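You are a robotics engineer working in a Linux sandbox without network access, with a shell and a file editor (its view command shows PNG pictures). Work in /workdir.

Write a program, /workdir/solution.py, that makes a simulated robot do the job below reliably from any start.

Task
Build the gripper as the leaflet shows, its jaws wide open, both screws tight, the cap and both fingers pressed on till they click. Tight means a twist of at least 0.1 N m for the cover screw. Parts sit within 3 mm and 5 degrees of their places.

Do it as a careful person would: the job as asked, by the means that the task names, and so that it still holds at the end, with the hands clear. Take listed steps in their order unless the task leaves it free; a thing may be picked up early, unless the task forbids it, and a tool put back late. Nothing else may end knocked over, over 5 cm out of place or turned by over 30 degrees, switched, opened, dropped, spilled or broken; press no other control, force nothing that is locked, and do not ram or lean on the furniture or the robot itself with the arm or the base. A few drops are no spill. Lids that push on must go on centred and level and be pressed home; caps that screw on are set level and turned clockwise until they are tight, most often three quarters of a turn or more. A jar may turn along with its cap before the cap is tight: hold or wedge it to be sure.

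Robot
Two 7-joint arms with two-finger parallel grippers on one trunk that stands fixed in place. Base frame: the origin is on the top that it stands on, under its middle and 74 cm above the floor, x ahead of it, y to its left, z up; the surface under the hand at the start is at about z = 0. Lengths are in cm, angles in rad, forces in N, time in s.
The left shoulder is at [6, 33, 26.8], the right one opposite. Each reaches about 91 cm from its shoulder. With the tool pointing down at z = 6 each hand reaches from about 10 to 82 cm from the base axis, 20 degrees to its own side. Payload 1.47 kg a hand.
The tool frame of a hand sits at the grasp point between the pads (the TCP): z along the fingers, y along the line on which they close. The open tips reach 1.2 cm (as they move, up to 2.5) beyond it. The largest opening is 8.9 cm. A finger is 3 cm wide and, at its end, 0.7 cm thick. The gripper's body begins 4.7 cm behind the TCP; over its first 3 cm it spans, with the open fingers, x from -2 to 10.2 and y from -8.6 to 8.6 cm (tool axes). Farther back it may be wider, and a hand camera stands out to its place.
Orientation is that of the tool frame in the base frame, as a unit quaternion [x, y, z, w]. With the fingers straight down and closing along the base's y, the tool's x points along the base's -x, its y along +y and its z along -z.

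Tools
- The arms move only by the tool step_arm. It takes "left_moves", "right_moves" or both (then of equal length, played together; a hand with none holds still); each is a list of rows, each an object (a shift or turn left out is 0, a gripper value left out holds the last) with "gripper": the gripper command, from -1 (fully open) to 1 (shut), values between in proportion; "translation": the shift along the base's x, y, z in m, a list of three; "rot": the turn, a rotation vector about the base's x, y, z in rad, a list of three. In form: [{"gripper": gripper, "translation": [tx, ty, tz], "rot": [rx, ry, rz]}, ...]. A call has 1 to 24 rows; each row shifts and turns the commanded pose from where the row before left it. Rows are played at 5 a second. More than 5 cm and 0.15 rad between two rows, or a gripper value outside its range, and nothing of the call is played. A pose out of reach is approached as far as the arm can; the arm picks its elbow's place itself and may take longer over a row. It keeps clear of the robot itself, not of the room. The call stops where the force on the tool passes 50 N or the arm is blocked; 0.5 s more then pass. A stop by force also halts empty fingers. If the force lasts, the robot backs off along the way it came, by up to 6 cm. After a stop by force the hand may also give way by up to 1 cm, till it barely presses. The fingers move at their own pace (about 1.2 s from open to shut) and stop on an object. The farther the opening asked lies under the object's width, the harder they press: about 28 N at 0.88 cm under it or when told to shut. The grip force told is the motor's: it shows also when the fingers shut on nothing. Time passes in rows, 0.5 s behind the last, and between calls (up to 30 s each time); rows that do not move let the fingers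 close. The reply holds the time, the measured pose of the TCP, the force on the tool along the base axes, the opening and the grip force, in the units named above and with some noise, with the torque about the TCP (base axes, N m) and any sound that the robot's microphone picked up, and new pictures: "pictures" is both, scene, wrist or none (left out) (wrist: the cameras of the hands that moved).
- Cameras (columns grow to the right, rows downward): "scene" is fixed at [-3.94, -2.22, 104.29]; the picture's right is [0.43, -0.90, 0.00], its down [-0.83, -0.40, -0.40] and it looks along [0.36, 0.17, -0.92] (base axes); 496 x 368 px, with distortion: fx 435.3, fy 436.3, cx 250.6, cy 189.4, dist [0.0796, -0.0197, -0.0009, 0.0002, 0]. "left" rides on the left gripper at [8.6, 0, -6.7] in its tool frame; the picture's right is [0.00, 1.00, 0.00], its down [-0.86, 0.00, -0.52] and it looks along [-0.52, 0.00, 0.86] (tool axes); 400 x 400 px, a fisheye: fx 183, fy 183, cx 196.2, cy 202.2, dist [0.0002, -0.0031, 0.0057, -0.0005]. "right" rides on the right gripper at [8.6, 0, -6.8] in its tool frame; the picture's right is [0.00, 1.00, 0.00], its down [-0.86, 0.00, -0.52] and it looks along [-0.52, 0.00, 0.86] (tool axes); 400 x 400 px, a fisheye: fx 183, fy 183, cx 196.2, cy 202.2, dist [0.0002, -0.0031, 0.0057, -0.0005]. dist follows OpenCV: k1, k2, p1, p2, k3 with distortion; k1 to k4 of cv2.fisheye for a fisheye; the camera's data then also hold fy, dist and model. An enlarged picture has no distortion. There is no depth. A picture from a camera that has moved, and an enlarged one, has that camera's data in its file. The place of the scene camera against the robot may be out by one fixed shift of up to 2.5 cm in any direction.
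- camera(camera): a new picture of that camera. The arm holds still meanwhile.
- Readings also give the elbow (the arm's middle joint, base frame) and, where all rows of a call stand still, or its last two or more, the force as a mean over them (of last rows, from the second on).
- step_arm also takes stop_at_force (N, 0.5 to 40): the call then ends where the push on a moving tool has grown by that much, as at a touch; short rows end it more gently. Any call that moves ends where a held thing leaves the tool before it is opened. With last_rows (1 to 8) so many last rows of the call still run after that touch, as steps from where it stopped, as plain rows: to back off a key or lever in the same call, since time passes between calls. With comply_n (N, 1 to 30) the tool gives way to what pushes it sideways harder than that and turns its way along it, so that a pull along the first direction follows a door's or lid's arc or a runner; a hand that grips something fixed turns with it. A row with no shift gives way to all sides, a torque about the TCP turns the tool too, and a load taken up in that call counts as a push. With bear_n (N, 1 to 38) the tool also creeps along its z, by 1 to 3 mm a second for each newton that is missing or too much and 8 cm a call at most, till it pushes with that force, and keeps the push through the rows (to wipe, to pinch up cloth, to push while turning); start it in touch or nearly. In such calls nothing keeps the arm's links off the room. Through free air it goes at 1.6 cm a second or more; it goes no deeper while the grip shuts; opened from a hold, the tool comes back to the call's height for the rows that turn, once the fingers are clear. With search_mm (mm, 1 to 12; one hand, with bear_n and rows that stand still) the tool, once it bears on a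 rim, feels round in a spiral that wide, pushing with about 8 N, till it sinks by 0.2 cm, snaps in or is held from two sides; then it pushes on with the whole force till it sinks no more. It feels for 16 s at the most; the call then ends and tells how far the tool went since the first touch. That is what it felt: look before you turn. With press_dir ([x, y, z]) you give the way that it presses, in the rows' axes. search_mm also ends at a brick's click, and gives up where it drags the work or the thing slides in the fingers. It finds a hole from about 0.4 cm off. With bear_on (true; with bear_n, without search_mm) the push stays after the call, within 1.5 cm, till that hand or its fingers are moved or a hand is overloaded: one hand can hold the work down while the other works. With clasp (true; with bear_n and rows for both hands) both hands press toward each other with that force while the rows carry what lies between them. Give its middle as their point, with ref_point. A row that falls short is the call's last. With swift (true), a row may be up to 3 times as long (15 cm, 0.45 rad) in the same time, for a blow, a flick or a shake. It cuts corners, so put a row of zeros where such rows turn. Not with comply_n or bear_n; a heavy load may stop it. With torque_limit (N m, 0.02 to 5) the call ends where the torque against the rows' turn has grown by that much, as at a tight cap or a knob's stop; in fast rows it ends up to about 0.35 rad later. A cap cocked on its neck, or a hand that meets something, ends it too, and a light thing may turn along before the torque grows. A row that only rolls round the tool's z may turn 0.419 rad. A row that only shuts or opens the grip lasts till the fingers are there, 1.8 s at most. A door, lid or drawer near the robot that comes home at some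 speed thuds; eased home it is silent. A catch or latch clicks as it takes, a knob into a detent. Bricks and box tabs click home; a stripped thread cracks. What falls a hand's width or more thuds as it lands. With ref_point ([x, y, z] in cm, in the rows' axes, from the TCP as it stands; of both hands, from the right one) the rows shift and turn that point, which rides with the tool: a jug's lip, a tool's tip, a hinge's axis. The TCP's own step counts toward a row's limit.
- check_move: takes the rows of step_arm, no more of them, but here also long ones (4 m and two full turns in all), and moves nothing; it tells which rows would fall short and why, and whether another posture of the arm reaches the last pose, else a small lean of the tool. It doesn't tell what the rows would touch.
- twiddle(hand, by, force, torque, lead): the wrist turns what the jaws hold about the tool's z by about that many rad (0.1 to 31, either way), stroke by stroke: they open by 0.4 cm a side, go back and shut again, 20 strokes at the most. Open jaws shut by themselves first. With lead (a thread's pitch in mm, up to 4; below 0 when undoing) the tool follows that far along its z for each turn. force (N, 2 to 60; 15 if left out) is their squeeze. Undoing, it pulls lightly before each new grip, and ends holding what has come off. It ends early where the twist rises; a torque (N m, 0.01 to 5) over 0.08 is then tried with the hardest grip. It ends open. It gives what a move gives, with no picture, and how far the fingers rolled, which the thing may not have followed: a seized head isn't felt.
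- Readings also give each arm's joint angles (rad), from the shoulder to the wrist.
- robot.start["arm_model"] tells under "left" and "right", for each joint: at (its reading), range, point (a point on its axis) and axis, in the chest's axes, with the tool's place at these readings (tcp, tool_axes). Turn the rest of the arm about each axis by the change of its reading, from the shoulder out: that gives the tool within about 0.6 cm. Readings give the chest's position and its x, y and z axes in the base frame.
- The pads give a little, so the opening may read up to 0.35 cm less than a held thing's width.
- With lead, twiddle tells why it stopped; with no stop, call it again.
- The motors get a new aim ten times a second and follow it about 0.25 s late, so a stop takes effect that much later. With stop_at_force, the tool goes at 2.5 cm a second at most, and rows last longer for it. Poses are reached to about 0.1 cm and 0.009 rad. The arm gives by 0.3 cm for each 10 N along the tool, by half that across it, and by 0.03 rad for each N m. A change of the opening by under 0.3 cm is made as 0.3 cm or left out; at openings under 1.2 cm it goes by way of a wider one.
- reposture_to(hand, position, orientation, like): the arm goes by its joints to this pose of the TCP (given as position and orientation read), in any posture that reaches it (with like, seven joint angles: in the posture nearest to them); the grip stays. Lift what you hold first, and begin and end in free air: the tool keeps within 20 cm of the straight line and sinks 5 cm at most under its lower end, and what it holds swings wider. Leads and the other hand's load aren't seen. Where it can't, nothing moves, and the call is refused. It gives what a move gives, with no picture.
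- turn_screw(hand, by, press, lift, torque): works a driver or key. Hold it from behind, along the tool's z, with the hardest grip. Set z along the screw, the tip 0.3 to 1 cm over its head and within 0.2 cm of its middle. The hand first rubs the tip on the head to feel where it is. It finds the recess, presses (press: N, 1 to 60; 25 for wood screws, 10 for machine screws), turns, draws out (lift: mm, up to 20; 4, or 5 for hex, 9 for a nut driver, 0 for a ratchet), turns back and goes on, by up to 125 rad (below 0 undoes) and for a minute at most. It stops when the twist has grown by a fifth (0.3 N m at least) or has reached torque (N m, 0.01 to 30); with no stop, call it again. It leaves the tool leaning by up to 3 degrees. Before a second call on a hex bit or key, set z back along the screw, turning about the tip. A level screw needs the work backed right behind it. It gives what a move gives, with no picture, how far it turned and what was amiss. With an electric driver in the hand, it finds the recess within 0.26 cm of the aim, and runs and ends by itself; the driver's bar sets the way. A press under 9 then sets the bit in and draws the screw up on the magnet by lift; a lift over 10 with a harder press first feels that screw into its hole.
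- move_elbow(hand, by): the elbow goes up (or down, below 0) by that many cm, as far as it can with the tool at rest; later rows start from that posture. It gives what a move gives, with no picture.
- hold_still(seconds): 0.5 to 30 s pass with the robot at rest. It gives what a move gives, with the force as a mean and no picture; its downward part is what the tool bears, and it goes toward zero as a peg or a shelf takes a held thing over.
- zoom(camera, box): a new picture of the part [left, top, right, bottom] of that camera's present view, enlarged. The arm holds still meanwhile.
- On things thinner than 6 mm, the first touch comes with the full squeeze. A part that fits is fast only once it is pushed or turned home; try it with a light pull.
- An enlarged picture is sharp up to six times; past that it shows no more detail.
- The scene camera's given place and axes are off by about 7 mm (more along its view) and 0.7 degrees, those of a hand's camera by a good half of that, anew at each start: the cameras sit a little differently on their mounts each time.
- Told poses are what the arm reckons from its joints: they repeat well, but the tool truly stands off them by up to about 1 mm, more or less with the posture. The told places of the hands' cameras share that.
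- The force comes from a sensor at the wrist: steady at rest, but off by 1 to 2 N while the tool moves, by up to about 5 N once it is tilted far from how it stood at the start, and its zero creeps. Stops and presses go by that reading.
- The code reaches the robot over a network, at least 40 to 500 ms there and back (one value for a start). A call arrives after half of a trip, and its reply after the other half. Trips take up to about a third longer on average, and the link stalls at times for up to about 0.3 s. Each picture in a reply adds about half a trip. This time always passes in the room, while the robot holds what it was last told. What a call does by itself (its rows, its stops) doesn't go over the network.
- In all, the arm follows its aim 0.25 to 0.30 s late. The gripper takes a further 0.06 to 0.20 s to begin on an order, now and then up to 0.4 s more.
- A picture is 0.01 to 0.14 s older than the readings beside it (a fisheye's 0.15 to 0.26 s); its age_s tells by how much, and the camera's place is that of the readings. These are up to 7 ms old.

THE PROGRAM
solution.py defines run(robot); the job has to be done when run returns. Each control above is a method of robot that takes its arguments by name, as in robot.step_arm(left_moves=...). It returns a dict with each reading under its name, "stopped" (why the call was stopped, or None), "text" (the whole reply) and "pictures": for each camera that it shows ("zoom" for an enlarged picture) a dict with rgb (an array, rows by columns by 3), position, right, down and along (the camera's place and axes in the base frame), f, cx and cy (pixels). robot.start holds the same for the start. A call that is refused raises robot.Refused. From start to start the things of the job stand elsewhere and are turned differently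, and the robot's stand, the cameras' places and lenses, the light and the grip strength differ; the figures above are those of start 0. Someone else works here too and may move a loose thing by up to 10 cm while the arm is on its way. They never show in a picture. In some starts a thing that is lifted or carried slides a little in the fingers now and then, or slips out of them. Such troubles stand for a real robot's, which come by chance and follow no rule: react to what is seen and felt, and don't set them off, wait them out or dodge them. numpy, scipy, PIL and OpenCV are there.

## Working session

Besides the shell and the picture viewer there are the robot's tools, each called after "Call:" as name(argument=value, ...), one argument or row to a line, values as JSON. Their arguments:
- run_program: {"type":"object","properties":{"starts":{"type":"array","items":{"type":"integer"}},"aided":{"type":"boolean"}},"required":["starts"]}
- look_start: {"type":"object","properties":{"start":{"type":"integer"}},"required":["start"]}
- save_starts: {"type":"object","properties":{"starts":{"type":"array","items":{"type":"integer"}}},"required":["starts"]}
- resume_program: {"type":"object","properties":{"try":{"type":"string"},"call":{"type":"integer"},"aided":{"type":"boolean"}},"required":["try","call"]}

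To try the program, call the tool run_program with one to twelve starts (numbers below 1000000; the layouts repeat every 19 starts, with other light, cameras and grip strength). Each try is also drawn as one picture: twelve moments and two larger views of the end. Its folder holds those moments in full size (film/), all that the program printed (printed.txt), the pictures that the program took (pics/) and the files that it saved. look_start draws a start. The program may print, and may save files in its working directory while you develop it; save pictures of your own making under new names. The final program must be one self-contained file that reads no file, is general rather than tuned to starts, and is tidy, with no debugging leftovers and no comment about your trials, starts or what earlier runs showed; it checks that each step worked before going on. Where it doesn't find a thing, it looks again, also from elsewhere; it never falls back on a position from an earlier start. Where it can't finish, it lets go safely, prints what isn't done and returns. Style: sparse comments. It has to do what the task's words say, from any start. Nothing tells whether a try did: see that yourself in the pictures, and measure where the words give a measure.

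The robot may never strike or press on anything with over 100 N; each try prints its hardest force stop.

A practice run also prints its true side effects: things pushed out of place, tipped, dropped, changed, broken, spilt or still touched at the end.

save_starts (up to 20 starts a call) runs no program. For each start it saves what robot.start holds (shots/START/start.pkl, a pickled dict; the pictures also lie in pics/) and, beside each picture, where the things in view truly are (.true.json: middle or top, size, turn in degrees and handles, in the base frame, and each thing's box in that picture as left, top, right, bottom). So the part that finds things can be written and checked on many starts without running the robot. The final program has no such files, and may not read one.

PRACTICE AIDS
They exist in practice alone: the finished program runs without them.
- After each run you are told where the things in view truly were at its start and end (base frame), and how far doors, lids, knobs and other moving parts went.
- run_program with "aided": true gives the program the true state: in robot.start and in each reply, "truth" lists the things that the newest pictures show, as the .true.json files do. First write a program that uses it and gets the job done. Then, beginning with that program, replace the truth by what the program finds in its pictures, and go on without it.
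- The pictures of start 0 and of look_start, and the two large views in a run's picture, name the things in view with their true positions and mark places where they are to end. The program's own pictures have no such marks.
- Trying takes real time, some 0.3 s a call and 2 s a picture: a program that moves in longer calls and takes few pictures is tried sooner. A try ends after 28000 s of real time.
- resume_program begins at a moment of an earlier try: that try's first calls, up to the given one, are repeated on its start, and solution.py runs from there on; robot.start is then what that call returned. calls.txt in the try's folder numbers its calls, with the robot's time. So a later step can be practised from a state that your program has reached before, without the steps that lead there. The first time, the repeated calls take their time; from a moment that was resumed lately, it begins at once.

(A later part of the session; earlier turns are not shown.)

```bash
cd /workdir; cat src/e_motion.py
```

```text
# ---------------------------------------------------------------- kinematics and clearance

WIDEST = 8.9
NO_LOAD = np.zeros((0, 4))


def tip_reach(gap):
    """How far the fingertips stand out beyond the TCP."""
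    return np.sqrt(25 - (gap - 2.1) ** 2 / 4) - 2.48


def jaw_balls(gap):
    """The two jaws as balls (x, y, z, radius) in the tool frame."""
    tip, half, balls = tip_reach(gap), gap / 2, []
    for s in (-1, 1):
        balls += [(x, s * (half + 0.33), tip - z, 0.33)
                  for x in (-1.2, -0.6, 0, 0.6, 1.2) for z in (0.33, 0.9, 1.6, 2.5, 3.5)]
        balls += [(x, s * (half + y), tip - 0.1, 0.1) for x in (-1.42, 1.42) for y in (0.1, 0.55)]
        balls += [(x, s * (half + 0.9), tip - z, 0.32) for x in (-0.45, 0.45) for z in (1.15, 2, 3)]
        balls += [(x, s * (half + 0.8), tip - z, 0.8) for x in (-0.6, 0.6) for z in (4.6, 5.8)]
        balls += [(0, s * (half + 2.3), tip - 5.8, 1.0), (0, s * (4.2 + 0.39 * gap), tip - 6.8, 1.1)]
    return np.array(balls)


PALM_BALLS = np.array(
    [(0, y, -6.7, 2.1) for y in (-3.3, 0, 3.3)] + [(0, y, -9.7, 3.0) for y in (-2.4, 2.4)]
    + [(8.5, 0, -7.5, 2.0), (5.5, 0, -9.5, 1.2), (-4.2, 0, -8.5, 2.0), (-4.2, 0, -10.8, 2.0)]
    + [(0, 0, -z, 4.5) for z in (13.5, 17, 21, 25)])


def hand_balls(gap):
    return np.vstack([jaw_balls(gap), PALM_BALLS])


def hand_screens(tool, gap):
    return [(PALM, tool)] + [(JAW, tool @ turn(Z, a) @ shift(0, gap / 2, tip_reach(gap))) for a in (0, PI)]


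def hand_blocks(tool, gap):
    found = blocks_of([prism(rect(-6.3, 10.6, -2.5, 2.5), -13, -5.3), rod(4.6, -30, -11)], tool)
    return found + [b for shape, T in hand_screens(tool, gap) for b in blocks_of(shape.solids, T)]


def placed(poses, balls):
    """The balls at each of the poses."""
    centres = balls[:, :3] @ poses[:, :3, :3].transpose(0, 2, 1) + poses[:, None, :3, 3]
    return np.concatenate([centres, np.broadcast_to(balls[:, 3:], centres.shape[:2] + (1,))], 2)


def block(x0, x1, y0, y1, z0, z1):
    low, high = np.array([x0, y0, z0], float), np.array([x1, y1, z1], float)
    return pose((low + high) / 2), (high - low) / 2, False


def blocks_of(solids, T):
    """Solids as obstacles: pose, half sizes, whether round."""
    blocks = []
    for s in solids:
        if not s["cut"]:
            low, high = np.r_[s["outline"].min(0), s["z"][0]], np.r_[s["outline"].max(0), s["z"][1]]
            blocks.append((T @ pose((low + high) / 2), (high - low) / 2, "r" in s))
    return blocks


def distances(balls, blocks):
    """For each set of balls, its least distance from the blocks (4 cm at most)."""
    least = np.full(len(balls), 4.0)
    low = (balls[..., :3] - balls[..., 3:]).reshape(-1, 3).min(0) - 4
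    high = (balls[..., :3] + balls[..., 3:]).reshape(-1, 3).max(0) + 4
    for T, half, is_round in blocks:
        extent = np.abs(T[:3, :3]) @ half
        if (T[:3, 3] + extent < low).any() or (T[:3, 3] - extent > high).any():
            continue
        p = np.abs((balls[..., :3] - T[:3, 3]) @ T[:3, :3])
        d = np.stack([np.hypot(p[..., 0], p[..., 1]) - half[0], p[..., 2] - half[2]], -1) if is_round else p - half
        distance = np.sqrt((np.maximum(d, 0) ** 2).sum(-1)) + np.minimum(d.max(-1), 0)
        least = np.minimum(least, (distance - balls[..., 3]).min(-1))
    return least


def clearance(balls, blocks):
    """The same, with the table as a further block."""
    return np.minimum((balls[..., 2] - balls[..., 3]).min(-1), distances(balls, blocks))


class Arm:
    def __init__(self, model, chest):
        self.zero, self.limits = np.array(model["at"]), np.array(model["range"]) + (0.05, -0.05)
        self.points, self.axes = np.array(model["point"]) + chest, unit(np.array(model["axis"]))
        self.tcp = pose(np.add(model["tcp"], chest), Rotation.from_matrix(np.transpose(model["tool_axes"])).as_matrix())
        self.foot, self.roll_sense = self.points[0] * (1, 1, 0), np.sign(self.axes[6] @ self.tcp[:3, 2])
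        shoulder, top, elbow, wrist = self.points[[0, 2, 3, 4]]
        bend = wrist + self.axes[4] * ((elbow - wrist) @ self.axes[4])
        self.link_balls = {
            2: [(*c, 7.5) for c in np.linspace(shoulder, top, 5)[2:]] + [(*(elbow + k * self.axes[3]), 6) for k in (-5, 5)],
            4: [(*c, 5.5) for c in np.linspace(bend, wrist, 7)] + [(*(wrist + k * self.axes[5]), 5) for k in (-4.5, 4.5)]}

    def frames(self, q):
        """For each posture, how each link has moved from the model's posture."""
        angles = np.atleast_2d(q) - self.zero
        steps = np.tile(np.eye(4), angles.shape + (1, 1))
        steps[..., :3, :3] = Rotation.from_rotvec((angles[..., None] * self.axes).reshape(-1, 3)).as_matrix().reshape(-1, 7, 3, 3)
        steps[..., :3, 3] = self.points - np.einsum("njab,jb->nja", steps[..., :3, :3], self.points)
        for j in range(1, 7):
            steps[:, j] = steps[:, j - 1] @ steps[:, j]
        return steps

    def tool(self, q):
        return self.frames(q)[:, 6] @ self.tcp

    def balls(self, q):
        frames = self.frames(q)
        return np.concatenate([placed(frames[:, j], np.array(b)) for j, b in self.link_balls.items()], 1)

    def solve(self, goals, q, rounds=40, relax=0.1):
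        """Postures for the tool poses, found from the seeds q, and which of them arrive."""
        q = np.array(q, float)
        for k in range(rounds + 1):
            frames = self.frames(q)
            T = frames[:, 6] @ self.tcp
            error = np.c_[(goals[..., :3, 3] - T[:, :3, 3]) / 30,
                          Rotation.from_matrix(goals[..., :3, :3] @ T[:, :3, :3].transpose(0, 2, 1)).as_rotvec()]
            if k == rounds:
                return q, norm(error, axis=1) < 0.003
            axes = np.einsum("njab,jb->nja", frames[..., :3, :3], self.axes)
            points = np.einsum("njab,jb->nja", frames[..., :3, :3], self.points) + frames[..., :3, 3]
            J = np.concatenate([np.cross(axes, T[:, None, :3, 3] - points) / 30, axes], 2).transpose(0, 2, 1)
            ease = -relax * self.strain(q, slope=True).clip(-2, 2) * (k < rounds - 8)
            wanted = error - np.einsum("nij,nj->ni", J, ease)
            pull = np.linalg.solve(J @ J.transpose(0, 2, 1) + 0.002 * np.eye(6), wanted[..., None])[..., 0]
            step = ease + np.einsum("nij,ni->nj", J, pull)
            q = (q + step / np.maximum(1, np.abs(step).max(1, keepdims=True) / 0.5)).clip(*self.limits.T)

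    def strain(self, q, slope=False):
        """How awkward a posture is: a twisted upper arm, joints near their stops."""
        over = q - q.clip(self.limits[:, 0] + 0.35, self.limits[:, 1] - 0.35)
        twist = np.array([0, 0, 0.5, 0, 0.05, 0, 0])
        return 2 * twist * q + 12 * over if slope else (twist * q ** 2 + 6 * over ** 2).sum(-1)

    def stretch(self, tools):
        """Roughly how far the wrist would be outside its easy reach."""
        out = norm(tools[..., :3, 3] - 24.7 * tools[..., :3, 2] - self.points[0], axis=-1)
        return np.maximum(0, np.maximum(out - 66, 25 - out))

    def seeds(self, goal, now):
        swing = heading(goal[:3, 3] - self.foot) * self.axes[0, 2]
        rough = [(swing, 0, 0, 2.0, a, b, c) for a, b in ((0, 1.2), (-1.5, 1.2), (1.5, 1.2), (0, -0.6), (-2.6, 0.8), (2.6, 0.8))
                 for c in (-2.1, 0, 2.1)]
        return np.vstack([now, rough]).clip(*self.limits.T)


COLUMN = Shape([rod(6.4, 0, 1.3), rod(4.9, 1.3, 15), rod(6.8, 15, 34)], 5, 0.2)
STAND = Shape([rod(5.6, 0, 10), prism(rect(-9, 6.5, -3.2, 3.2), 9, 13), rod(3.5, 13, 100, (-2, 0))], 5, 0.2)
ROBOT = [(COLUMN, shift(6, -33)), (COLUMN, shift(6, 33)), (STAND, np.eye(4))]
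COLUMNS = [b for shape, T in ROBOT[:2] for b in blocks_of(shape.solids, T)]
TRUNK = blocks_of(STAND.solids, np.eye(4))


class Rig:
    """The robot, with the aims last given to it."""

    def __init__(self, robot):
        self.robot, self.state = robot, dict(robot.start)
        chest = np.array(self.state["chest position"])
        self.arms = {h: Arm(robot.start["arm_model"][h], chest) for h in HANDS}
        self.aim = {h: self.tool(h) for h in HANDS}
        self.mount = {h: np.eye(4) for h in HANDS}
        self.lens = {h: inv(self.tool(h)) @ View(robot.start["pictures"][h], self.mount[h]).told for h in HANDS}
        self.load, self.parked = {h: NO_LOAD for h in HANDS}, {h: self.joints(h) for h in HANDS}
        self.random, self.heard = np.random.default_rng(0), ""

    def call(self, name, **arguments):
        try:
            reply = getattr(self.robot, name)(**arguments)
        except self.robot.Refused as refusal:
            raise Refusal(refusal) from None
        self.state.update(reply)
        self.heard += reply.get("heard") or ""
        called(name, arguments, reply)
        if "left the tool" in (reply["stopped"] or ""):
            self.aim = {h: self.tool(h) for h in HANDS}
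            raise Failed("a thing left the jaws")
        return reply

    def tool(self, hand):
        return pose(self.state[hand + "_position"], Rotation.from_quat(self.state[hand + "_orientation"]).as_matrix())

    def joints(self, hand):
        return np.array(self.state[hand + "_joint angles"])

    def gap(self, hand):
        return self.state[hand + "_finger_gap"]

    def force(self, hand):
        return np.array(self.state[hand + "_wrist_force"])

    def eye(self, hand):
        """The camera's pose in the tool frame."""
        return self.lens[hand] @ self.mount[hand]

    # ---- straight moves

    def line(self, hand, goal, step=4.0, **options):
        """Moves straight to the goal in rows of 'step' cm; returns why it stopped, if it did."""
        start = self.aim[hand]
        whole = gap_between(start, goal)
        n = int(max(1, np.ceil(norm(whole[:3]) / step), np.ceil(norm(whole[3:]) / np.clip(0.1 * step, 0.02, 0.13))))
        marks = np.round(np.outer(np.arange(n + 1) / n, whole * (0.01, 0.01, 0.01, 1, 1, 1)), 4)
        rows = [{"translation": d[:3].tolist(), "rot": d[3:].tolist()} for d in np.round(np.diff(marks, axis=0), 4)]
        for k in range(0, n, 24):
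            stopped = self.call("step_arm", **{hand + "_moves": rows[k:k + 24]}, **options)["stopped"]
            if stopped:
                self.aim[hand] = self.tool(hand)
                if "row's line" in stopped:
                    way = unit(whole[:3])
                    self.aim[hand][:3, 3] = start[:3, 3] + way * ((self.tool(hand) - start)[:3, 3] @ way)
                    self.aim[hand][:3, :3] = (start if norm(whole[3:]) < 0.01 else self.tool(hand))[:3, :3]
                return stopped
        self.aim[hand] = nudged(start, marks[-1] * (100, 100, 100, 1, 1, 1))
        short = gap_between(self.tool(hand), self.aim[hand])
        if norm(short[:3]) > 1.0 or norm(short[3:]) > 0.08:
            self.aim[hand] = self.tool(hand)
            return "fell short"
        return None

    def feel_in(self, hand, force):
        """Bears down and feels round for the way in."""
        reply = self.call("step_arm", **{hand + "_moves": [{}] * 3}, bear_n=force, search_mm=2, press_dir=[0, 0, -1])
        self.aim[hand] = self.tool(hand)
        return reply

    def twist(self, hand, point, angle, press, torque):
        """Turns clockwise about the vertical through the point while bearing down; tells whether the torque ended it."""
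        before = self.tool(hand)
        reply = self.call("step_arm", **{hand + "_moves": [{"rot": [0, 0, -angle / 24]}] * 24}, bear_n=press, press_dir=[0, 0, -1],
                          torque_limit=torque, ref_point=(point - self.tool(hand)[:3, 3]).tolist())
        trace("  twist", wrap(heading(before[:3, 0]) - heading(self.tool(hand)[:3, 0])), "dz", (self.tool(hand) - before)[2, 3], self.force(hand), np.array(self.state[hand + "_torque"]), "q7", self.joints(hand)[6], self.gap(hand))
        self.aim[hand] = self.tool(hand)
        return "torque" in (reply["stopped"] or "")

    def jaws(self, hand, gap):
        """Opens or shuts to this gap; 0 is the hardest grip."""
        self.call("step_arm", **{hand + "_moves": [{"gripper": float(np.clip(1 - 2 * gap / WIDEST, -1, 1))}]})

    def rest(self, hand, rows=2):
        """Waits, and takes the pose reached for the aim; after a press the two may have drifted apart."""
        self.call("step_arm", **{hand + "_moves": [{}] * rows})
        self.aim[hand] = self.tool(hand)

    # ---- planned moves

    def room(self, hand, q, blocks, gap=None, alone=False):
        """Clearance of arm, hand and load in each posture, from the blocks and from the robot itself.

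        With 'alone', the other arm is taken to be parked."""
        arm, second = self.arms[hand], other(hand)
        own = np.vstack([hand_balls(self.gap(hand) if gap is None else gap), self.load[hand]])
        hands, links = placed(arm.tool(q), own), arm.balls(q)
        least = np.minimum(clearance(hands, blocks + COLUMNS + TRUNK), clearance(links, blocks + TRUNK))
        least = np.minimum(least, clearance(links[:, 7:], COLUMNS))
        stout = hands[:, own[:, 3] > 0.9]
        theirs = self.arms[second].balls(self.parked[second] if alone else self.joints(second))
        theirs[:, :5, 3] += 3
        if not alone:
            theirs = np.concatenate([theirs, placed(self.tool(second)[None], np.vstack([PALM_BALLS, self.load[second]]))], 1)
        for a, b in ((stout, links[:, :5]), (np.concatenate([stout, links], 1), theirs)):
            apart = norm(a[:, :, None, :3] - b[:, None, :, :3], axis=-1) - a[:, :, None, 3] - b[:, None, :, 3]
            least = np.minimum(least, apart.min((1, 2)))
        return least

    def postures(self, hand, poses, blocks, gap=None, margin=0.0, alone=False):
        """Postures for the first pose from which the others follow in straight moves, easiest first, with costs."""
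        arm, now = self.arms[hand], self.joints(hand)
        q, good = arm.solve(poses[0], arm.seeds(poses[0], now))
        q = q[good]
        if not len(q):
            return []
        q = q[np.unique(np.round(q / 0.4), axis=0, return_index=True)[1]]
        good, cost, after = self.room(hand, q, blocks, gap, alone) > margin, arm.strain(q), q
        for T in poses[1:]:
            before = after
            after, arrives = arm.solve(T, before, 12)
            good &= arrives & (np.abs(after - before).max(1) < 1.2) & (self.room(hand, after, [], gap, alone) > -0.5)
            good &= clearance(arm.balls(after), blocks) > 0
            cost = np.maximum(cost, arm.strain(after))
        cost = cost + 0.12 * norm(q - now, axis=1) + 0.6 * (np.abs(after[:, 5]) < 0.2)
        return [(cost[i], q[i]) for i in np.argsort(cost) if good[i]]

    def route(self, hand, goal, blocks):
        """Postures that lead to the goal posture in clear joint moves, or None."""
        arm, start = self.arms[hand], self.joints(hand)
        ends = self.room(hand, np.array([start, goal]), blocks)

        def clear(a, b, margin):
            q = np.linspace(a, b, 4 + int(np.abs(b - a).max() / 0.05))
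            at = arm.tool(q)[:, :3, 3]
            needed = np.minimum(margin, np.min([min(e, 0.8 * e) - 0.1 + 0.08 * margin * norm(at - arm.tool(p)[0, :3, 3], axis=1)
                                                for e, p in zip(ends, (start, goal))], axis=0))
            return (self.room(hand, q, blocks) > needed).all()

        def withdrawn(q, rise, inward):
            T = arm.tool(q)[0]
            return arm.solve(shift(*rise * (Z + inward * unit((arm.foot - T[:3, 3]) * (1, 1, 0)))) @ T, [q], 12)[0][0]

        if clear(start, goal, 2.5):
            return [goal]
        for attempt in range(100):
            rise, inward = (5, 10, 16, 22)[attempt % 4], (0, 0.5)[attempt // 4 % 2]
            path = [withdrawn(start, rise, inward), withdrawn(goal, rise, inward), goal]
            if attempt % 50 >= 8:
                between = (path[0] + path[1]) / 2 + self.random.normal(0, 0.2 + 0.012 * (attempt % 50), 7)
                path.insert(1, between.clip(*arm.limits.T))
            if all(clear(a, b, 2.5 if attempt < 50 else 1.2) for a, b in zip([start] + path, path)):
                return path
        return None

    def swing(self, hand, goal, q):
        """One joint move; where the robot will not plan it, the tool is led along the same way. Tells whether it arrived."""
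        try:
            stopped = self.call("reposture_to", hand=hand, position=goal[:3, 3].tolist(), like=q.tolist(),
                                orientation=Rotation.from_matrix(goal[:3, :3]).as_quat().tolist())["stopped"]
            self.aim[hand] = self.tool(hand) if stopped else goal.copy()
            return not stopped
        except Refusal as refusal:
            way = self.arms[hand].tool(np.linspace(self.joints(hand), q, 3 + int(np.abs(q - self.joints(hand)).max() / 0.3))[1:-1])
            stopped = any(self.line(hand, T, 3.0) for T in [*way, goal])
            trace("refused", hand, q, "glide", stopped, self.joints(hand) - q)
            return not stopped and np.abs(self.joints(hand) - q).max() < 0.7

    def travel(self, hand, goal, q, blocks):
        """Goes through free air to the goal pose, in posture q. Tells whether it arrived."""
        arm, path = self.arms[hand], self.route(hand, q, blocks)
        if path is None:
            return False
        stops = [p for a, b in zip([self.joints(hand)] + path, path) for p in np.linspace(a, b, 2 + int(np.abs(b - a).max() / 1.3))[1:]]
        return all(self.swing(hand, arm.tool(p)[0], p) for p in stops[:-1]) and self.swing(hand, goal, q)

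    def reach(self, hand, poses, blocks, gap=None):
        """Travels to the first pose, in a posture fit for the others."""
        return any(self.travel(hand, poses[0], q, blocks) for _, q in self.postures(hand, poses, blocks, gap)[:4])

    # ---- pictures

    def snap(self, hand, point, half):
        """An enlarged picture from the hand's camera, of what lies within 'half' cm of the point."""
        fisheye = self.robot.start["pictures"][hand]
        p = carry(inv(self.tool(hand) @ self.eye(hand)), point)
        centre = np.array([fisheye["cx"], fisheye["cy"]]) + fisheye["f"] * unit(p[:2]) * angle_between(p, Z)
        size = np.clip(fisheye["f"] * np.arctan(half / norm(p)), 33, 110)
        centre = centre.clip(size, np.array(fisheye["rgb"].shape[1::-1]) - size)
        box = np.round(np.r_[centre - size, centre + size]).astype(int).tolist()
        view = View(self.call("zoom", camera=hand, box=box)["pictures"]["zoom"], self.mount[hand])
        view.screens = ROBOT + [screen for h in HANDS for screen in hand_screens(self.tool(h), self.gap(h))]
        keep(view, self, hand)
        return view

    def viewpoint(self, hand, point, distance, yaw, lean, above=0.14):
        """The tool pose whose camera sees the point, clear of the jaws, leaning so far from the vertical."""
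        eye = self.eye(hand)
        sight = eye[:3, :3] @ turn(X, above)[:3, 2]
        T = tool_down(yaw, angle_between(sight, Z) - lean)
        return pose(point - carry(T, eye[:3, 3] + sight * distance), T[:3, :3])
```

```bash
cd /workdir; cat src/f_scene.py
```

```text
# ---------------------------------------------------------------- what lies where

FREE = (1.0, 1.0, 1.0, 0.5, 0.5, 0.5)
LYING = (1.0, 1.0, 0.2, 0.1, 0.1, 0.5)
FLAT = (1.0, 1.0, 0.1, 0.004, 0.004, 0.3)
SLIDING = (0.4, 0.05, 0.03, 0.005, 0.005, 0.02)
SCANS = ((36, (9, 27, 45, 61)), (30, (0, 18, 36, 54)), (41, (5, 22, 40, 57)))
SMALL = (SLIDE, PINION, SCREW, BUSH, CAP, FINGER, PAD)


class Thing:
    """A thing at pose T; once it is built in, 'seat' is its pose on the body."""

    def __init__(self, kind, T, sure=1.0):
        self.kind, self.T, self.sure = kind, T, sure
        self.seat, self.seen_by, self.fast = None, None, False

    @property
    def middle(self):
        return carry(self.T, self.kind.shape.middle)


class Scene:
    """The things found so far, and the looking for them."""

    def __init__(self, rig):
        self.rig, self.things, self.hints, self.duds, self.lost = rig, [], [], [], []
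        self.driver_rest, self.body_astray = None, False

    def one(self, kind):
        return next((t for t in self.things if t.kind is kind), None)

    def built(self):
        return [t for t in self.things if t.seat is not None]

    def assembly(self):
        T = self.one(BODY).T
        return Model([(t.kind.shape, t.seat) for t in self.built()], shift(*T[:2, 3]) @ turn(Z, heading(T[:3, 0])), FLAT)

    def move_body(self, T):
        for thing in self.built():
            thing.T = T @ thing.seat

    def register(self, views, models=(), slack=0.6, wobble=0.05):
        """Corrects the pose of the assembly from the pictures, fitting the other models along with it."""
        whole = self.assembly()
        for reach in (slack, 0.08) if views else ():
            views = fit(views, [*models, whole], reach, wobble=wobble)
        sketch(views, [*models, whole], "compare")
        trace("  body", show6(gap_between(whole.prior, whole.T)), whole.share, whole.least, "drift", views and views[-1].drift)
        self.body_astray = whole.share < 0.5
        if self.body_astray:
            raise Failed("the body is not where it was")
        self.move_body(whole.T)
        return views

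    def jaw(self, member):
        """The built parts that slide as one with this one."""
        return [t for t in self.built() if t.kind in (SLIDE, FINGER, PAD) and t.seat[0, 3] * member.seat[0, 3] > 0]

    def measure_jaw(self, views, member, slack, screens=()):
        """Corrects where a jaw stands on the body; tells whether it was seen."""
        riders, body = self.jaw(member), self.one(BODY).T
        model = Model([(t.kind.shape, inv(member.seat) @ t.seat) for t in riders], member.T, SLIDING, body)
        for reach in (slack, 0.08):
            fit(views, [model], reach, self.screens(riders) + list(screens), 0.001)
        trace("  jaw", show6(gap_between(member.seat, inv(body) @ model.T)), model.share, model.length)
        for thing, (_, T) in zip(riders, model.placed()) if model.share > 0.5 else ():
            thing.T, thing.seat = T, inv(body) @ T
        return model.share > 0.5

    def blocks(self, without=()):
        leaflet = self.one(LEAFLET)
        if leaflet is None:
            return [block(0, 60, -100, 100, 0, 12), block(42, 60, -100, 100, 0, 27), block(56, 90, -100, 100, 0, 100)]
        foot, ys = leaflet.T[:3, 3], [t.middle[1] for t in self.things]
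        upright = pose(foot, turn(Z, heading(leaflet.T[:3, 0]))[:3, :3])
        found = blocks_of([prism(rect(-21, 21, 13, 19.5), 0, 24), prism(rect(-21, 21, 6.5, 13), 0, 11)], upright)
        found += [block(foot[0] + 20, 150, -150, 150, 0, 100), block(20, 90, max(max(ys) + 20, foot[1] + 58), 150, 0, 27)]
        return found + [b for t in self.things if t not in without for b in blocks_of(t.kind.bulk, t.T)]

    def screens(self, without=()):
        return [(t.kind.shape, t.T) for t in self.things if t not in without and t.kind not in (BOARD, TRAY)]

    def floor_at(self, point, margin=0.0):
        """The height of what a thing would lie on there."""
        for board in self.things:
            if board.kind in (BOARD, TRAY) and (np.abs(carry(inv(board.T), point)[:2]) < board.kind.shape.high[:2] + margin).all():
                return BOARD_TOP
        return 0.0

    def floors(self, point, margin):
        return sorted({self.floor_at(point, -margin), self.floor_at(point, margin)})

    # ---- getting pictures

    def go_first(self, hand, poses, blocks, gap=None):
        """Travels to the easiest of the first few poses that the arm can take."""
        ranked = []
        for rank, T in poses:
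            ranked += [(rank + cost, T, q) for cost, q in self.rig.postures(hand, [T], blocks, gap, 0.7)[:2]]
            if len(ranked) >= 7:
                break
        arrived = any(self.rig.travel(hand, T, q, blocks) for _, T, q in sorted(ranked, key=lambda r: r[0])[:5])
        if not arrived: trace("NO POSE", hand, len(poses), len(ranked))
        return arrived

    def park(self, hand):
        side, foot = (1 if hand == "left" else -1), self.rig.arms[hand].foot
        poses = [(0.2 * k, pose(foot) @ turn(Z, side * swing) @ shift(42, 0, 45) @ tool_down(PI + twist))
                 for k, swing in enumerate((0.9, 0.6, 1.2)) for twist in (0, -1.5, 1.5)]
        if any(norm((self.rig.tool(hand) - T)[:3, 3]) < 2 for _, T in poses) or self.go_first(hand, poses, self.blocks()):
            self.rig.parked[hand] = self.rig.joints(hand)

    def take_view(self, hand, point, spread, distance, leans, earlier=(), target=(), avoid=()):
        """Brings the camera to where it sees the point, from a side apart from the earlier eyes."""
        rig, blocks = self.rig, self.blocks() + list(avoid)
        choices = [(0.3 * i + 0.5 * j, rig.viewpoint(hand, point, distance * far, yaw, lean))
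                   for i, lean in enumerate(leans) for j, far in enumerate((1, 1.3, 1.7, 2.2)) for yaw in np.arange(18) * PI / 9]
        tools = np.array([T for _, T in choices])
        free = clearance(placed(tools, hand_balls(rig.gap(hand))), blocks + COLUMNS + TRUNK) > 1.5
        free &= rig.arms[hand].stretch(tools) < 4
        eyes = (tools @ rig.eye(hand))[:, :3, 3]
        hidden = np.zeros((4, len(eyes)), bool)
        for shape, T in ROBOT + self.screens(target) + hand_screens(rig.tool(other(hand)), rig.gap(other(hand))):
            back = inv(T)
            for row, off in zip(hidden, np.array([X, -X, Y, -Y]) * spread):
                row |= shape.hides(np.tile(carry(back, point + off), (len(eyes), 1)), carry(back, eyes))
        poses = []
        for i in np.flatnonzero(free & (hidden.sum(0) < 3)):
            (rank, T), sight = choices[i], eyes[i] - point
            apart = min([angle_between(sight, eye - point) for eye in earlier] + [1.2])
            poses.append((rank + hidden[:, i].sum() + 2.5 * (1.2 - apart) ** 2 + 0.25 * norm(gap_between(rig.tool(hand), T)[3:]), T))
        return self.go_first(hand, sorted(poses, key=lambda p: p[0]), blocks)

    def look(self, hand, point, half, stands, target=(), avoid=(), apart=()):
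        """Pictures of the point from several sides; a stand is a distance and the leans to try."""
        views = []
        for distance, *leans in stands:
            if self.take_view(hand, point, min(1.0, half / 3), distance, leans, [*apart, *(v.camera[:3, 3] for v in views)], target, avoid):
                views.append(self.rig.snap(hand, point, half))
        return views

    def sweep(self, hand, x, y):
        """Three pictures of a strip of the table, from high above it."""
        rig = self.rig
        poses = [(0, rig.viewpoint(hand, np.array([x, y, 0]), 43, yaw, 0, 0.33)) for yaw in (-PI / 2, PI / 2)]
        if not self.go_first(hand, poses, self.blocks()):
            return []
        return [rig.snap(hand, np.array([at, y, 0]), 15.5) for at in (x - 23, x, x + 22)]

    def overview(self, hand, y):
        """A wide picture toward the back of the table."""
        point = np.array([56, y, 11])
        poses = [(0, self.rig.viewpoint(hand, point, 48, yaw, lean)) for yaw, lean in ((0, 0.75), (0.3, 0.7), (-0.3, 0.7), (0, 0.6))]
        return [self.rig.snap(hand, point, 33)] if self.go_first(hand, poses, self.blocks()) else []

    # ---- finding things in pictures

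    def best_fit(self, views, kind, poses, places, grain, leeway, screens=(), tries=3, wobble=0.1, alone=False):
        models = [Model(kind.shape, T, leeway) for _, T in search(views, kind.shape, poses, places, grain)[:tries]]
        return max((self.rated(views, kind, m, 1.5 * grain, screens, wobble, alone) for m in models), key=lambda m: m.worth)

    def rated(self, views, kind, model, slack, screens=(), wobble=0.1, alone=False):
        fit(views, [model], slack, screens, wobble)
        model.tint = tint(views, kind, model.T, alone)
        model.worth = model.gain * min(1, model.tint / 0.5) - 1e3 * (model.tint < 0.15)
        return model

    def find_big(self, views, kind, places, grain, yaws):
        """Adds the thing, if it is still missing and the pictures show it at one of the places."""
        if self.one(kind):
            return
        height, likely = kind.lying(kind.downs[0]) @ np.r_[kind.shape.middle[:2], 0.7 * kind.shape.high[2], 1], False
        for view in views:
            mask = cv2.blur(np.float32(view.coloured(kind.colour) & ~view.blank), (int(9 * kind.shape.radius),) * 2)
            points = places + height[:3]
            likely |= view.open_to(points, margin=0) & (view.sample(mask, view.project(points)[None])[0] > 0.3)
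        if np.any(likely):
            model = self.best_fit(views, kind, [kind.lying(kind.downs[0], a) for a in yaws], places[likely], grain, FLAT, wobble=0.3)
            trace("big", kind.name, show(model.T), model.share, model.gain, model.tint)
            if model.share > 0.5 and model.tint > 0.4:
                self.things.append(Thing(kind, model.T))

    def blot(self, views, things):
        for view in views:
            for shape, T in ROBOT:
                view.blot(shape.solids[:2], T)
            for thing in things:
                view.blot(thing.kind.bulk[1:4] if thing.kind in (BOARD, TRAY) else thing.kind.bulk, thing.T)

    def candidates(self, views, kinds):
        """What may be things of these kinds in the pictures, the likeliest first, none overlapping another.

        Spots that fit none of them are kept as hints."""
        spots, found, done, kept, foot = [], [], [], [], self.one(LEAFLET).T[:3, 3]
        corners = [p for t in self.things if t.kind in (BOARD, TRAY) for p in carry(t.T, t.kind.shape.hull) if p[2] < 1]
        for view in views:
            pixels, busy = view.busy_spots()
            points = view.on_plane(pixels, 1.2)
            within = (points[:, 0] > -6) & (points[:, 0] < foot[0] + 21) & (np.abs(points[:, 1] - foot[1]) < 60)
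            spots += zip(busy[within], points[within])

        def overlap(points, thing):
            return (distances(np.c_[points, np.zeros(len(points))][:, None], blocks_of(thing.kind.bulk, thing.T)) < 0.5).mean()

        def doubt(point):
            return 0.5 ** sum(any(norm((point - p)[:2]) < 1.2 for p in group) for group in (corners, self.duds))

        for busy, point in sorted(spots, key=lambda s: -s[0]):
            if any(norm(point - p) < 0.9 for _, p in done) or any(t.sure > 0.55 and overlap(point[None], t) for _, t in found):
                continue
            done.append((busy * doubt(point), point))
            near = sorted((v for v in views if v.open_to(point + 0.7 * np.array([X, -X, Y, -Y]), margin=10).mean() > 0.4),
                          key=lambda v: np.abs(v.project(point) - v.half).max())[:2]
            for kind in kinds if near else ():
                (u, v), r = near[0].project(point).astype(int), int(near[0].scale_at(point))
                if (near[0].coloured(kind.colour) & near[0].foreign())[max(0, v - r):v + r, max(0, u - r):u + r].mean() > 0.05:
                    grain, half = np.clip(kind.shape.radius / 12, 0.1, 0.35), 0.85 * kind.shape.radius
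                    model = self.best_fit(near, kind, kind.poses(min(0.3, 2 * grain / kind.shape.radius)),
                                          grid(point, half, grain, self.floors(point, half + 1)), grain, LYING, tries=2, alone=True)
                    if model.share > 0.42 and model.tint > 0.2:
                        sure = model.share * min(1, model.tint / 0.6) * doubt(carry(model.T, kind.shape.middle))
                        found.append((sure * model.worth / len(near), Thing(kind, model.T, sure)))
        for _, thing in sorted(found, key=lambda f: -f[0]):
            if all(overlap(carry(thing.T, thing.kind.shape.points[::5]), t) < 0.4 for t in kept):
                kept.append(thing)
        self.hints = [p for _, p in sorted(done, key=lambda d: -d[0]) if not any(overlap(p[None], t) for t in kept if t.sure > 0.45)]
        return sorted(kept, key=lambda t: -t.sure)

    def add_small(self, views):
        """Adds what the pictures show of the small parts that are missing."""
        missing = {kind: kind.count - sum(t.kind is kind for t in self.things) for kind in SMALL}
        self.blot(views, self.things)
        for thing in self.candidates(views, [kind for kind in SMALL if missing[kind] > 0]):
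            trace("candidate", thing.kind.name, thing.middle, thing.sure)
            if missing[thing.kind] > 0 and thing.sure > 0.45:
                missing[thing.kind] -= 1
                self.things.append(thing)

    def calibrate(self, hand):
        """Corrects the camera's mount from pictures of the body."""
        body = self.one(BODY)
        views = self.look(hand, body.middle + 1.5 * Z, 8, [(24, 0.15, 0.55), (17, 0.85, 0.55), (17, 0.85, 0.55), (20, 0.7, 0.55),
                                                           (17, 0.3, 0.55), (24, 0.85, 0.55)], [body])
        for first in (1.3, 0.9, 1.8) if len(views) > 2 else ():
            model, self.rig.mount[hand][:] = Model(BODY.shape, body.T, FLAT), np.eye(4)
            for slack, wobble in ((first, 0.3), (0.7, 0.2), (0.3, 0.1), (0.1, 0.05)):
                fit(views, [model], slack, wobble=wobble, calibrate=True)
            trace("calibrate", hand, len(views), gap_between(np.eye(4), self.rig.mount[hand]) * (1, 1, 1, 57, 57, 57), show(model.T), model.share)
            if model.share > 0.68:
                body.T = model.T
                return True
        self.rig.mount[hand][:] = np.eye(4)
        return False

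    def scan(self, x, ys):
        """Pictures of the whole table from both hands: wide ones, and strips."""
        wide, views = [], []
        for hand, side in (("right", -1), ("left", 1)):
            self.park(other(hand))
            wide += [] if self.one(LEAFLET) else self.overview(hand, side * (ys[0] + 5))
            views += [view for y in ys for view in self.sweep(hand, x, side * y)]
        self.park("left")
        return wide, views

    def survey(self):
        """Finds the things of the job and calibrates both cameras."""
        across, around, calibrated = np.arange(-6, 7) * 0.07 - PI / 2, np.arange(32) * PI / 32, set()
        for x, ys in SCANS:
            wide, views = self.scan(x, ys)
            self.find_big(wide, LEAFLET, grid((58, 0), (16, 45), 1.2), 1.2, across)
            self.blot(views, self.things)
            self.find_big(views, BODY, grid((32, 0), (20, 45), 0.5), 0.5, around)
            if not self.one(LEAFLET) or not self.one(BODY):
                continue
            for hand in HANDS:
                if hand not in calibrated and self.calibrate(hand):
                    calibrated.add(hand)
                self.park(hand)
            if len(calibrated) < 2:
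                self.things.remove(self.one(BODY))
                continue
            self.one(BODY).seat, places = np.eye(4), grid((35, 0), (20, 60), 1)
            self.find_big(views, TRAY, places, 1, across)
            if self.one(TRAY):
                self.find_big(views, BOARD, places[norm(places - self.one(TRAY).middle, axis=1) > 20], 1, across)
                self.find_big(views, DRIVER, grid(self.one(TRAY).middle, 11, 0.5, [BOARD_TOP]), 0.5, np.arange(96) * PI / 48)
            self.find_big(views, COVER, grid((35, 0), (25, 60), 0.5, [BOARD_TOP]), 0.5, around)
            if all(self.one(kind) for kind in (BOARD, TRAY, DRIVER, COVER)):
                self.driver_rest = self.one(DRIVER).T
                return self.add_small(views)
        raise Failed("the things of the job were not all found")

    # ---- close looks

    def identify(self, views, thing):
        """The pose that fits the close pictures best, as a rated model."""
        kind, point, screens = thing.kind, thing.middle, self.screens([thing])
        grain = np.clip(kind.shape.radius / 14, 0.08, 0.3)
        floors, step = self.floors(point, kind.shape.radius), min(0.25, 2 * grain / kind.shape.radius)
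        models = [self.rated(views, kind, Model(kind.shape, thing.T, FREE), 0.4, screens, 0.05)]
        for down in kind.downs:
            models.append(self.best_fit(views, kind, kind.poses(step, [down]), grid(point, 1.0, grain, floors), grain, FREE, screens, 2, 0.05))
        best = max(models, key=lambda m: m.worth)
        if best.share < 0.72 or kind.settled(best.T) is None:
            places = grid(point, 1.0, 1.5 * grain, floors)
            models.append(self.best_fit(views, kind, kind.any_poses(0.35), places, 1.5 * grain, FREE, screens, 8, 0.05))
        trace("identify", kind.name, *["%.2f/%.1f" % (m.share, m.worth) for m in models])
        return self.rated(views, kind, Model(kind.shape, max(models, key=lambda m: m.worth).T, FREE), 0.1, screens, 0.05)

    def inspect(self, hand, thing):
        """Measures a loose thing from close by; tells whether it is there."""
        half = thing.kind.shape.radius + 2
        stands = [(13 + half, 0.3, 0.1, 0.6), (13 + half, 0.75, 0.5, 0.2), (13 + half, 0.75, 0.5, 0.2)]
        self.park(other(hand))
        views = self.look(hand, thing.middle, half, stands, [thing])
        if len(views) < 2:
            return False
        model = self.identify(views, thing)
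        T = thing.kind.settled(model.T)
        free = show(model.T)
        if T is not None:
            model = self.rated(views, thing.kind, Model(thing.kind.shape, T, FLAT), 0.1, self.screens([thing]), 0.05)
        trace("inspect", hand, thing.kind.name, len(views), free, T is not None, show(model.T), "low %.2f" % carry(model.T, thing.kind.shape.hull)[:, 2].min(), model.share, model.tint)
        sketch(views, [model], "inspect")
        if model.share < 0.48 or model.tint < 0.3:
            return False
        thing.T, thing.seen_by = model.T, hand
        return True

    def nearer_hand(self, point):
        return min(HANDS, key=lambda h: abs(norm((point - self.rig.arms[h].foot)[:2]) - 30))

    def look_around(self, point):
        """Pictures of what lies within some 14 cm of the point."""
        hand = self.nearer_hand(point)
        self.park(other(hand))
        return self.look(hand, point * (1, 1, 0) + Z, 15, [(34, 0.1, 0.3, 0.5), (34, 0.5, 0.3)], self.things)

    def add_missing(self, views, kind, point, half):
        if kind in SMALL:
            return self.add_small(views)
        self.blot(views, self.things)
        self.find_big(views, kind, grid(point, half, 0.5, (0, BOARD_TOP)), 0.5, np.arange(0, kind.period or 2 * PI, 0.07))

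    def lose(self, thing):
        self.things.remove(thing)
        self.lost.append((thing.kind, thing.middle))

    def leads(self, kind):
        """Loose things of this kind to look at: those known, then what a wider and wider search brings."""
        def known():
            return sorted((t for t in self.things if t.kind is kind and t.seat is None), key=lambda t: -t.sure)

        yield from known()
        for entry in [entry for entry in self.lost if entry[0] is kind][::-1]:
            self.lost = [e for e in self.lost if e is not entry]
            self.add_missing(self.look_around(entry[1]), kind, entry[1], 16)
            yield from known()
        for x, ys in (None, None), *SCANS:
            if x:
                self.add_missing(self.scan(x, ys)[1], kind, (35, 0), (30, 65))
                yield from known()
            for point in self.hints[:4] if kind in SMALL else ():
                self.things.append(Thing(kind, shift(*point[:2], self.floor_at(point)) @ kind.lying(kind.downs[0]), 0))
                yield self.things[-1]

    def seek(self, kind):
        """A loose thing of this kind, measured from close by."""
        for thing in self.leads(kind):
            if thing.seen_by or self.inspect(self.nearer_hand(thing.middle), thing):
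                return thing
            self.duds.append(thing.middle)
            if thing.sure:
                self.lose(thing)
            else:
                self.things.remove(thing)
        raise Failed(f"no {kind.name} found")

    def find_body_again(self):
        """Measures the body anew, with what is built on it; it may have been moved."""
        body, top = self.one(BODY), next((t for t in self.built() if t.kind is COVER), self.one(BODY))
        views = self.look_around(body.middle)
        poses = [turn(Z, heading(body.T[:3, 0]) + a) @ top.seat for a in np.arange(-16, 16) * PI / 32]
        if views:
            model = self.best_fit(views, top.kind, poses, grid(body.middle, 13, 0.4), 0.4, FLAT)
            if model.share > 0.45:
                self.move_body(model.T @ inv(top.seat))
        self.register(self.look(self.nearer_hand(body.middle), body.middle + 2 * Z, 9, [(24, 0.3, 0.6), (22, 0.8, 0.5)], self.built()))

    def free_spot(self, radius):
        """A flat place, clear of all things, that both hands reach."""
        body = self.one(BODY).T[:3, 3]
        spots = np.array([p + self.floor_at(p) * Z for p in grid((32, body[1] / 2), (14, 30), 2) if len(self.floors(p, radius + 2)) == 1])
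        blocks = self.blocks([self.one(BOARD)]) + COLUMNS + TRUNK
        room = sum(distances(np.c_[spots + h * Z, np.full(len(spots), r)][:, None], blocks) for r, h in ((radius + 1, 0), (radius + 5, 3)))
        strain = sum(np.maximum(0, np.abs(norm(spots - self.rig.arms[h].foot, axis=1) - 44) - 14) for h in HANDS)
        return spots[(room - 0.25 * strain - 0.012 * (spots[:, 0] - 32) ** 2).argmax()]
```

```bash
cd /workdir; cat src/g_grasp.py
```

```text
# ---------------------------------------------------------------- choosing grasps

# Where each kind can be pinched: the middle, the line on which the jaws close, the width, how poor a hold it is.
PINCHES = {
    BODY: [((x, 0, 5.2), Y, 5.8, 0) for x in (-4.5, 4.5)],
    SLIDE: [((0, 0, 2.6), X, 1.0, 0), ((0, 0, 2.6), Y, 1.0, 0), ((0, 0, 0.5), Y, 4.7, 3), ((0, 1.6, 0.5), X, 1.6, 3),
            ((4.2, -1.8, 0.49), Z, 0.98, 3)],
    PINION: [((0, 0, 2.1), Y, 1.2, 0), ((0, 0, 0.5), X, 2.84, 3)],
    COVER: [((0, 0, 0.45), Y, 5.8, 0), ((4, 0, 0.45), Y, 5.8, 1), ((-4, 0, 0.45), Y, 5.8, 1)],
    SCREW: [((0, 0, 1.36), Y, 1.09, 0), ((0, 0, 0.35), Y, 0.574, 1)],
    BUSH: [((0, 0, 1.22), Y, 2.4, 0), ((0, 0, 0.2), Y, 1.78, 1)],
    CAP: [((0, 0, 0.9), Y, 2.2, 0), ((0, 0, 0.2), Y, 2.2, 1)],
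    FINGER: [((0, 0, 1.6), Y, 2.0, 0), ((0.5, 0, 1.6), Y, 2.0, 0.3), ((0, 0, 1.6), X, 2.0, 0.2), ((0.3, 0, 3.6), Y, 1.8, 0.5)],
    PAD: [((0.385, 0, 2.3), Y, 2.2, 0), ((0.385, 0, 1.55), Y, 2.2, 0.2), ((0.07, 0, 2.6), X, 1.405, 0.5)],
    DRIVER: [((0, 0, 14.4), Y, 3.18, 0), ((0, 0, 17.4), Y, 3.18, 1)],
}


def opening(width):
    return max(2.0, width + 1.1)


def way_out(tool):
    """The steepest way up that slips a thing out from between the open jaws."""
    return unit(Z - tool[:3, 1] * tool[2, 1])


def backed(tool, way, by):
    return shift(*way * by) @ tool


class Grasps:
    """All ways to pinch a kind of thing, as tool poses in its frame. Those of one 'stance' differ by a shift alone."""

    def __init__(self, kind):
        rows, pitches, heft = [], np.arange(24 if kind.period else 13) * PI / 12, max(1, kind.shape.radius / 2.5)
        for stance, ((middle, axis, width, poor), pitch, flip) in enumerate(itertools.product(PINCHES[kind], pitches, (0, PI))):
            T = pose(middle) @ swung(np.eye(4), Y, axis) @ turn(Y, pitch) @ turn(Z, flip)
            rows += [(T @ shift(off, 0, depth - tip_reach(width)), width, stance, poor + 0.4 * off ** 2 + heft * (1.15 - depth) ** 2)
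                     for off in (-1.1, -0.6, 0, 0.6, 1.1) for depth in (0.3, 0.5, 0.7, 1.1)]
        self.kind, (self.poses, self.widths, self.stances, self.costs) = kind, map(np.array, zip(*rows))
        for width in np.unique(self.widths):
            some = np.flatnonzero(self.widths == width)
            room = distances(placed(self.poses[some], hand_balls(width + 0.3)), blocks_of(kind.bulk, np.eye(4)))
            self.costs[some[room < 0.09]] = np.inf

    def costs_at(self, poses, blocks, among, aloft=False):
        """How awkward each grasp is with the thing at each of the poses; infinite where the hand has no room."""
        costs = np.full((len(poses), len(self.poses)), np.inf)
        for width in np.unique(self.widths):
            balls = np.vstack([hand_balls(opening(width)), jaw_balls(width)])
            balls[balls[:, 3] > 0.9, 3] += 0.5
            for row, T in zip(costs, poses):
                some = np.flatnonzero(among & (self.widths == width))
                tools = T @ self.poses[some]
                if not aloft:
                    above = (tools[:, 2, :3] @ balls[:, :3].T - balls[:, 3]).min(1) + tools[:, 2, 3]
                    good = (above > 0.1) & (tools[:, 2, 2] < 0.1) & (np.abs(tools[:, 2, 1]) < 0.7)
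                    some, tools = some[good], tools[good]
                if len(some):
                    room = (distances if aloft else clearance)(placed(tools, balls), blocks)
                    tilt = 0 if aloft else np.arccos(np.clip(-tools[:, 2, 2], -1, 1))
                    row[some] = np.where(room > 0.1, 0.7 * tilt ** 2 + 2.5 * np.maximum(0, 0.45 - room), np.inf)
        return costs


Plan = collections.namedtuple("Plan", "cost hand index grasp width poses")


class Planner:
    def __init__(self, rig, scene):
        self.rig, self.scene, self.cache, self.tried = rig, scene, {}, []

    def grasps(self, kind):
        if kind not in self.cache:
            self.cache[kind] = Grasps(kind)
        return self.cache[kind]

    def end(self, thing, poses, among=True):
        """The poses of a thing at one end of its way, with the costs of all grasps there."""
        grasps = self.grasps(thing.kind)
        blocks = self.scene.blocks([thing]) + COLUMNS + TRUNK
        return np.array(poses), grasps.costs_at(poses, blocks, np.isfinite(grasps.costs) & among)

    def easiest(self, hand, thing, ends, extra=0.0):
        """The best plan for this hand to hold the thing alike at all the ends, or None."""
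        grasps, arm, blocks = self.grasps(thing.kind), self.rig.arms[hand], self.scene.blocks([thing])
        extra = extra + sum(0.15 + 0.5 * (grasps.stances == grasps.stances[p.index]) for p in self.tried if p.hand == hand)
        stretches = [arm.stretch(poses[:, None] @ grasps.poses) for poses, _ in ends]
        costs = [np.where(s < 6, c + 0.3 * s, np.inf) for (_, c), s in zip(ends, stretches)]
        known = [np.full((len(c), grasps.stances.max() + 1), np.nan) for c in costs]
        for _ in range(60):
            totals = [c + np.nan_to_num(k, nan=0.5, posinf=np.inf)[:, grasps.stances] for c, k in zip(costs, known)]
            total = grasps.costs + extra + sum(t.min(0) for t in totals)
            g = total.argmin()
            if np.isinf(total[g]):
                break
            chosen, stance = [t[:, g].argmin() for t in totals], grasps.stances[g]
            unknown = [(k[i], poses[i] @ grasps.poses[g]) for k, i, (poses, _) in zip(known, chosen, ends) if np.isnan(k[i, stance])]
            if not unknown:
                return Plan(total[g], hand, g, grasps.poses[g], grasps.widths[g], [poses[i] for i, (poses, _) in zip(chosen, ends)])
            row, tool = unknown[0]
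            found = self.rig.postures(hand, [backed(tool, way_out(tool), 6), tool], blocks, opening(grasps.widths[g]), alone=True)
            row[stance] = 0.6 * found[0][0] if found else np.inf
        return None

    def direct(self, thing, start, goals, among=True):
        """The best plan to take the thing and bring it to one of the goals in the same grasp, or None."""
        ends, best = [start, self.end(thing, goals, among & np.isfinite(start[1]).any(0))], None
        for hand in sorted(HANDS, key=lambda h: h != thing.seen_by):
            plan = self.easiest(hand, thing, ends, 0.8 * (hand != thing.seen_by))
            best = plan if plan and (best is None or plan.cost < best.cost) else best
        return best

    def staging(self, thing, start, goal):
        """A plan to lay the thing down in the open, in a way that is nearer to being fit for the goal."""
        kind, grasps, spot = thing.kind, self.grasps(thing.kind), self.scene.free_spot(thing.kind.shape.radius)
        usable = [np.isfinite(grasps.costs_at(kind.twins(kind.lying(down)), [], np.isfinite(grasps.costs))).any(0) for down in kind.downs]
        wanted, order = np.isfinite(goal[1]).any(0), []
        for _ in kind.downs:
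            order += [i for i, some in enumerate(usable) if i not in order and (some & wanted).any()]
            wanted = np.any([wanted] + [usable[i] for i in order], axis=0)
        for i, rise in itertools.product(order or [0], (0.08, 1.0, 2.2)):
            lying = kind.twins(kind.lying(kind.downs[i]))[::1 if kind.period else 12]
            plan = self.direct(thing, start, [shift(*spot + rise * Z) @ turn(Z, a * PI / 4) @ T for a in range(8) for T in lying])
            if plan:
                return plan
        return None

    def beside(self, thing, held, width, goal):
        """The thing's turns about itself, and for each the costs of the grasps next to a hand that holds it so."""
        rolls = np.array(thing.kind.twins(np.eye(4))[::1 if thing.kind.period else 6])
        blocks = hand_blocks(held, width) + hand_blocks(held, opening(width))
        grasps = self.grasps(thing.kind)
        alike = np.abs((rolls[:, None] @ grasps.poses)[..., :3, 1] @ held[:3, 1])   # across, the jaws meet the handle's flats
        return rolls, 2 * grasps.costs_at(rolls, blocks, np.isfinite(goal[1]).any(0), aloft=True) + 2 * alike * (thing.kind is DRIVER)

    def receive(self, hand, thing, rolls, costs, goal):
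        """The plan for this hand to take the thing over and bring it to the goal, and the turn it refers to; or None."""
        plan = self.easiest(hand, thing, [goal], costs.min(0))
        return plan and (plan, rolls[costs[:, plan.index].argmin()])

    def relay(self, thing, start, goal):
        """Plans for one hand to take the thing and for the other to take it over, or None."""
        grasps, best = self.grasps(thing.kind), None
        first = grasps.costs + start[1].min(0)
        pairs = [(g, *self.beside(thing, grasps.poses[g], grasps.widths[g], goal)) for g in np.argsort(first)[:150] if np.isfinite(first[g])]
        totals = np.array([first[g] + (costs.min(0) + grasps.costs + goal[1].min(0)).min() for g, _, costs in pairs])
        for i, hand in itertools.product(np.argsort(totals)[:10], HANDS):
            if np.isfinite(totals[i]) and (best is None or totals[i] < best[0] - 1.2):
                g, rolls, costs = pairs[i]
                plan = self.easiest(hand, thing, [start], np.where(np.arange(len(first)) == g, 0.8 * (hand != thing.seen_by), np.inf))
                passed = plan and self.receive(other(hand), thing, rolls, costs, goal)
                if passed and (best is None or plan.cost + passed[0].cost < best[0]):
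                    best = plan.cost + passed[0].cost, plan, passed
        return best and best[1:]

    def meeting(self, giver, held, taken, gap):
        """A pose in the air for a thing, at which both grasps can be had, or None."""
        rig, blocks, taker = self.rig, self.scene.blocks(), other(giver)
        places = rig.random.uniform((26, -14, 14), (min(42, self.scene.one(LEAFLET).T[0, 3] - 14), 14, 31), (2000, 3))
        poses = np.array([pose(p, R) for p, R in zip(places, Rotation.random(len(places), 1).as_matrix())])
        poses = poses @ pose(-(held + taken)[:3, 3] / 2)
        ease = -0.02 * places[:, 2] - 0.04 * np.maximum(0, 14 - norm((places - self.scene.one(BODY).middle)[:, :2], axis=1))
        for hand, grasp in ((giver, held), (taker, taken)):
            tools, arm = poses @ grasp, rig.arms[hand]
            ease += (tools[:, :3, 2] * unit(unit(places - arm.points[0]) - 0.7 * Z)).sum(1) - arm.stretch(tools)
            ease -= 10 * (clearance(placed(tools, np.vstack([PALM_BALLS, (0, 0, 0, 7)])), blocks) < 3.9)
        found = []
        for T in poses[np.argsort(-ease)[:30]]:
            first = rig.postures(giver, [T @ held, T @ held @ shift(z=-7)], blocks, margin=2, alone=True)
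            second = first and rig.postures(taker, [T @ taken @ shift(z=-7), T @ taken], blocks, gap, 2, alone=True)
            if second:
                a, b = rig.arms[giver].balls(first[0][1])[0], rig.arms[taker].balls(second[0][1])[0]
                if (norm(a[:, None, :3] - b[:, :3], axis=-1) - a[:, None, 3] - b[:, 3]).min() > 10:
                    found.append((first[0][0] + second[0][0], T))
            if len(found) > 4:
                break
        return min(found, key=lambda f: f[0])[1] if found else None
```

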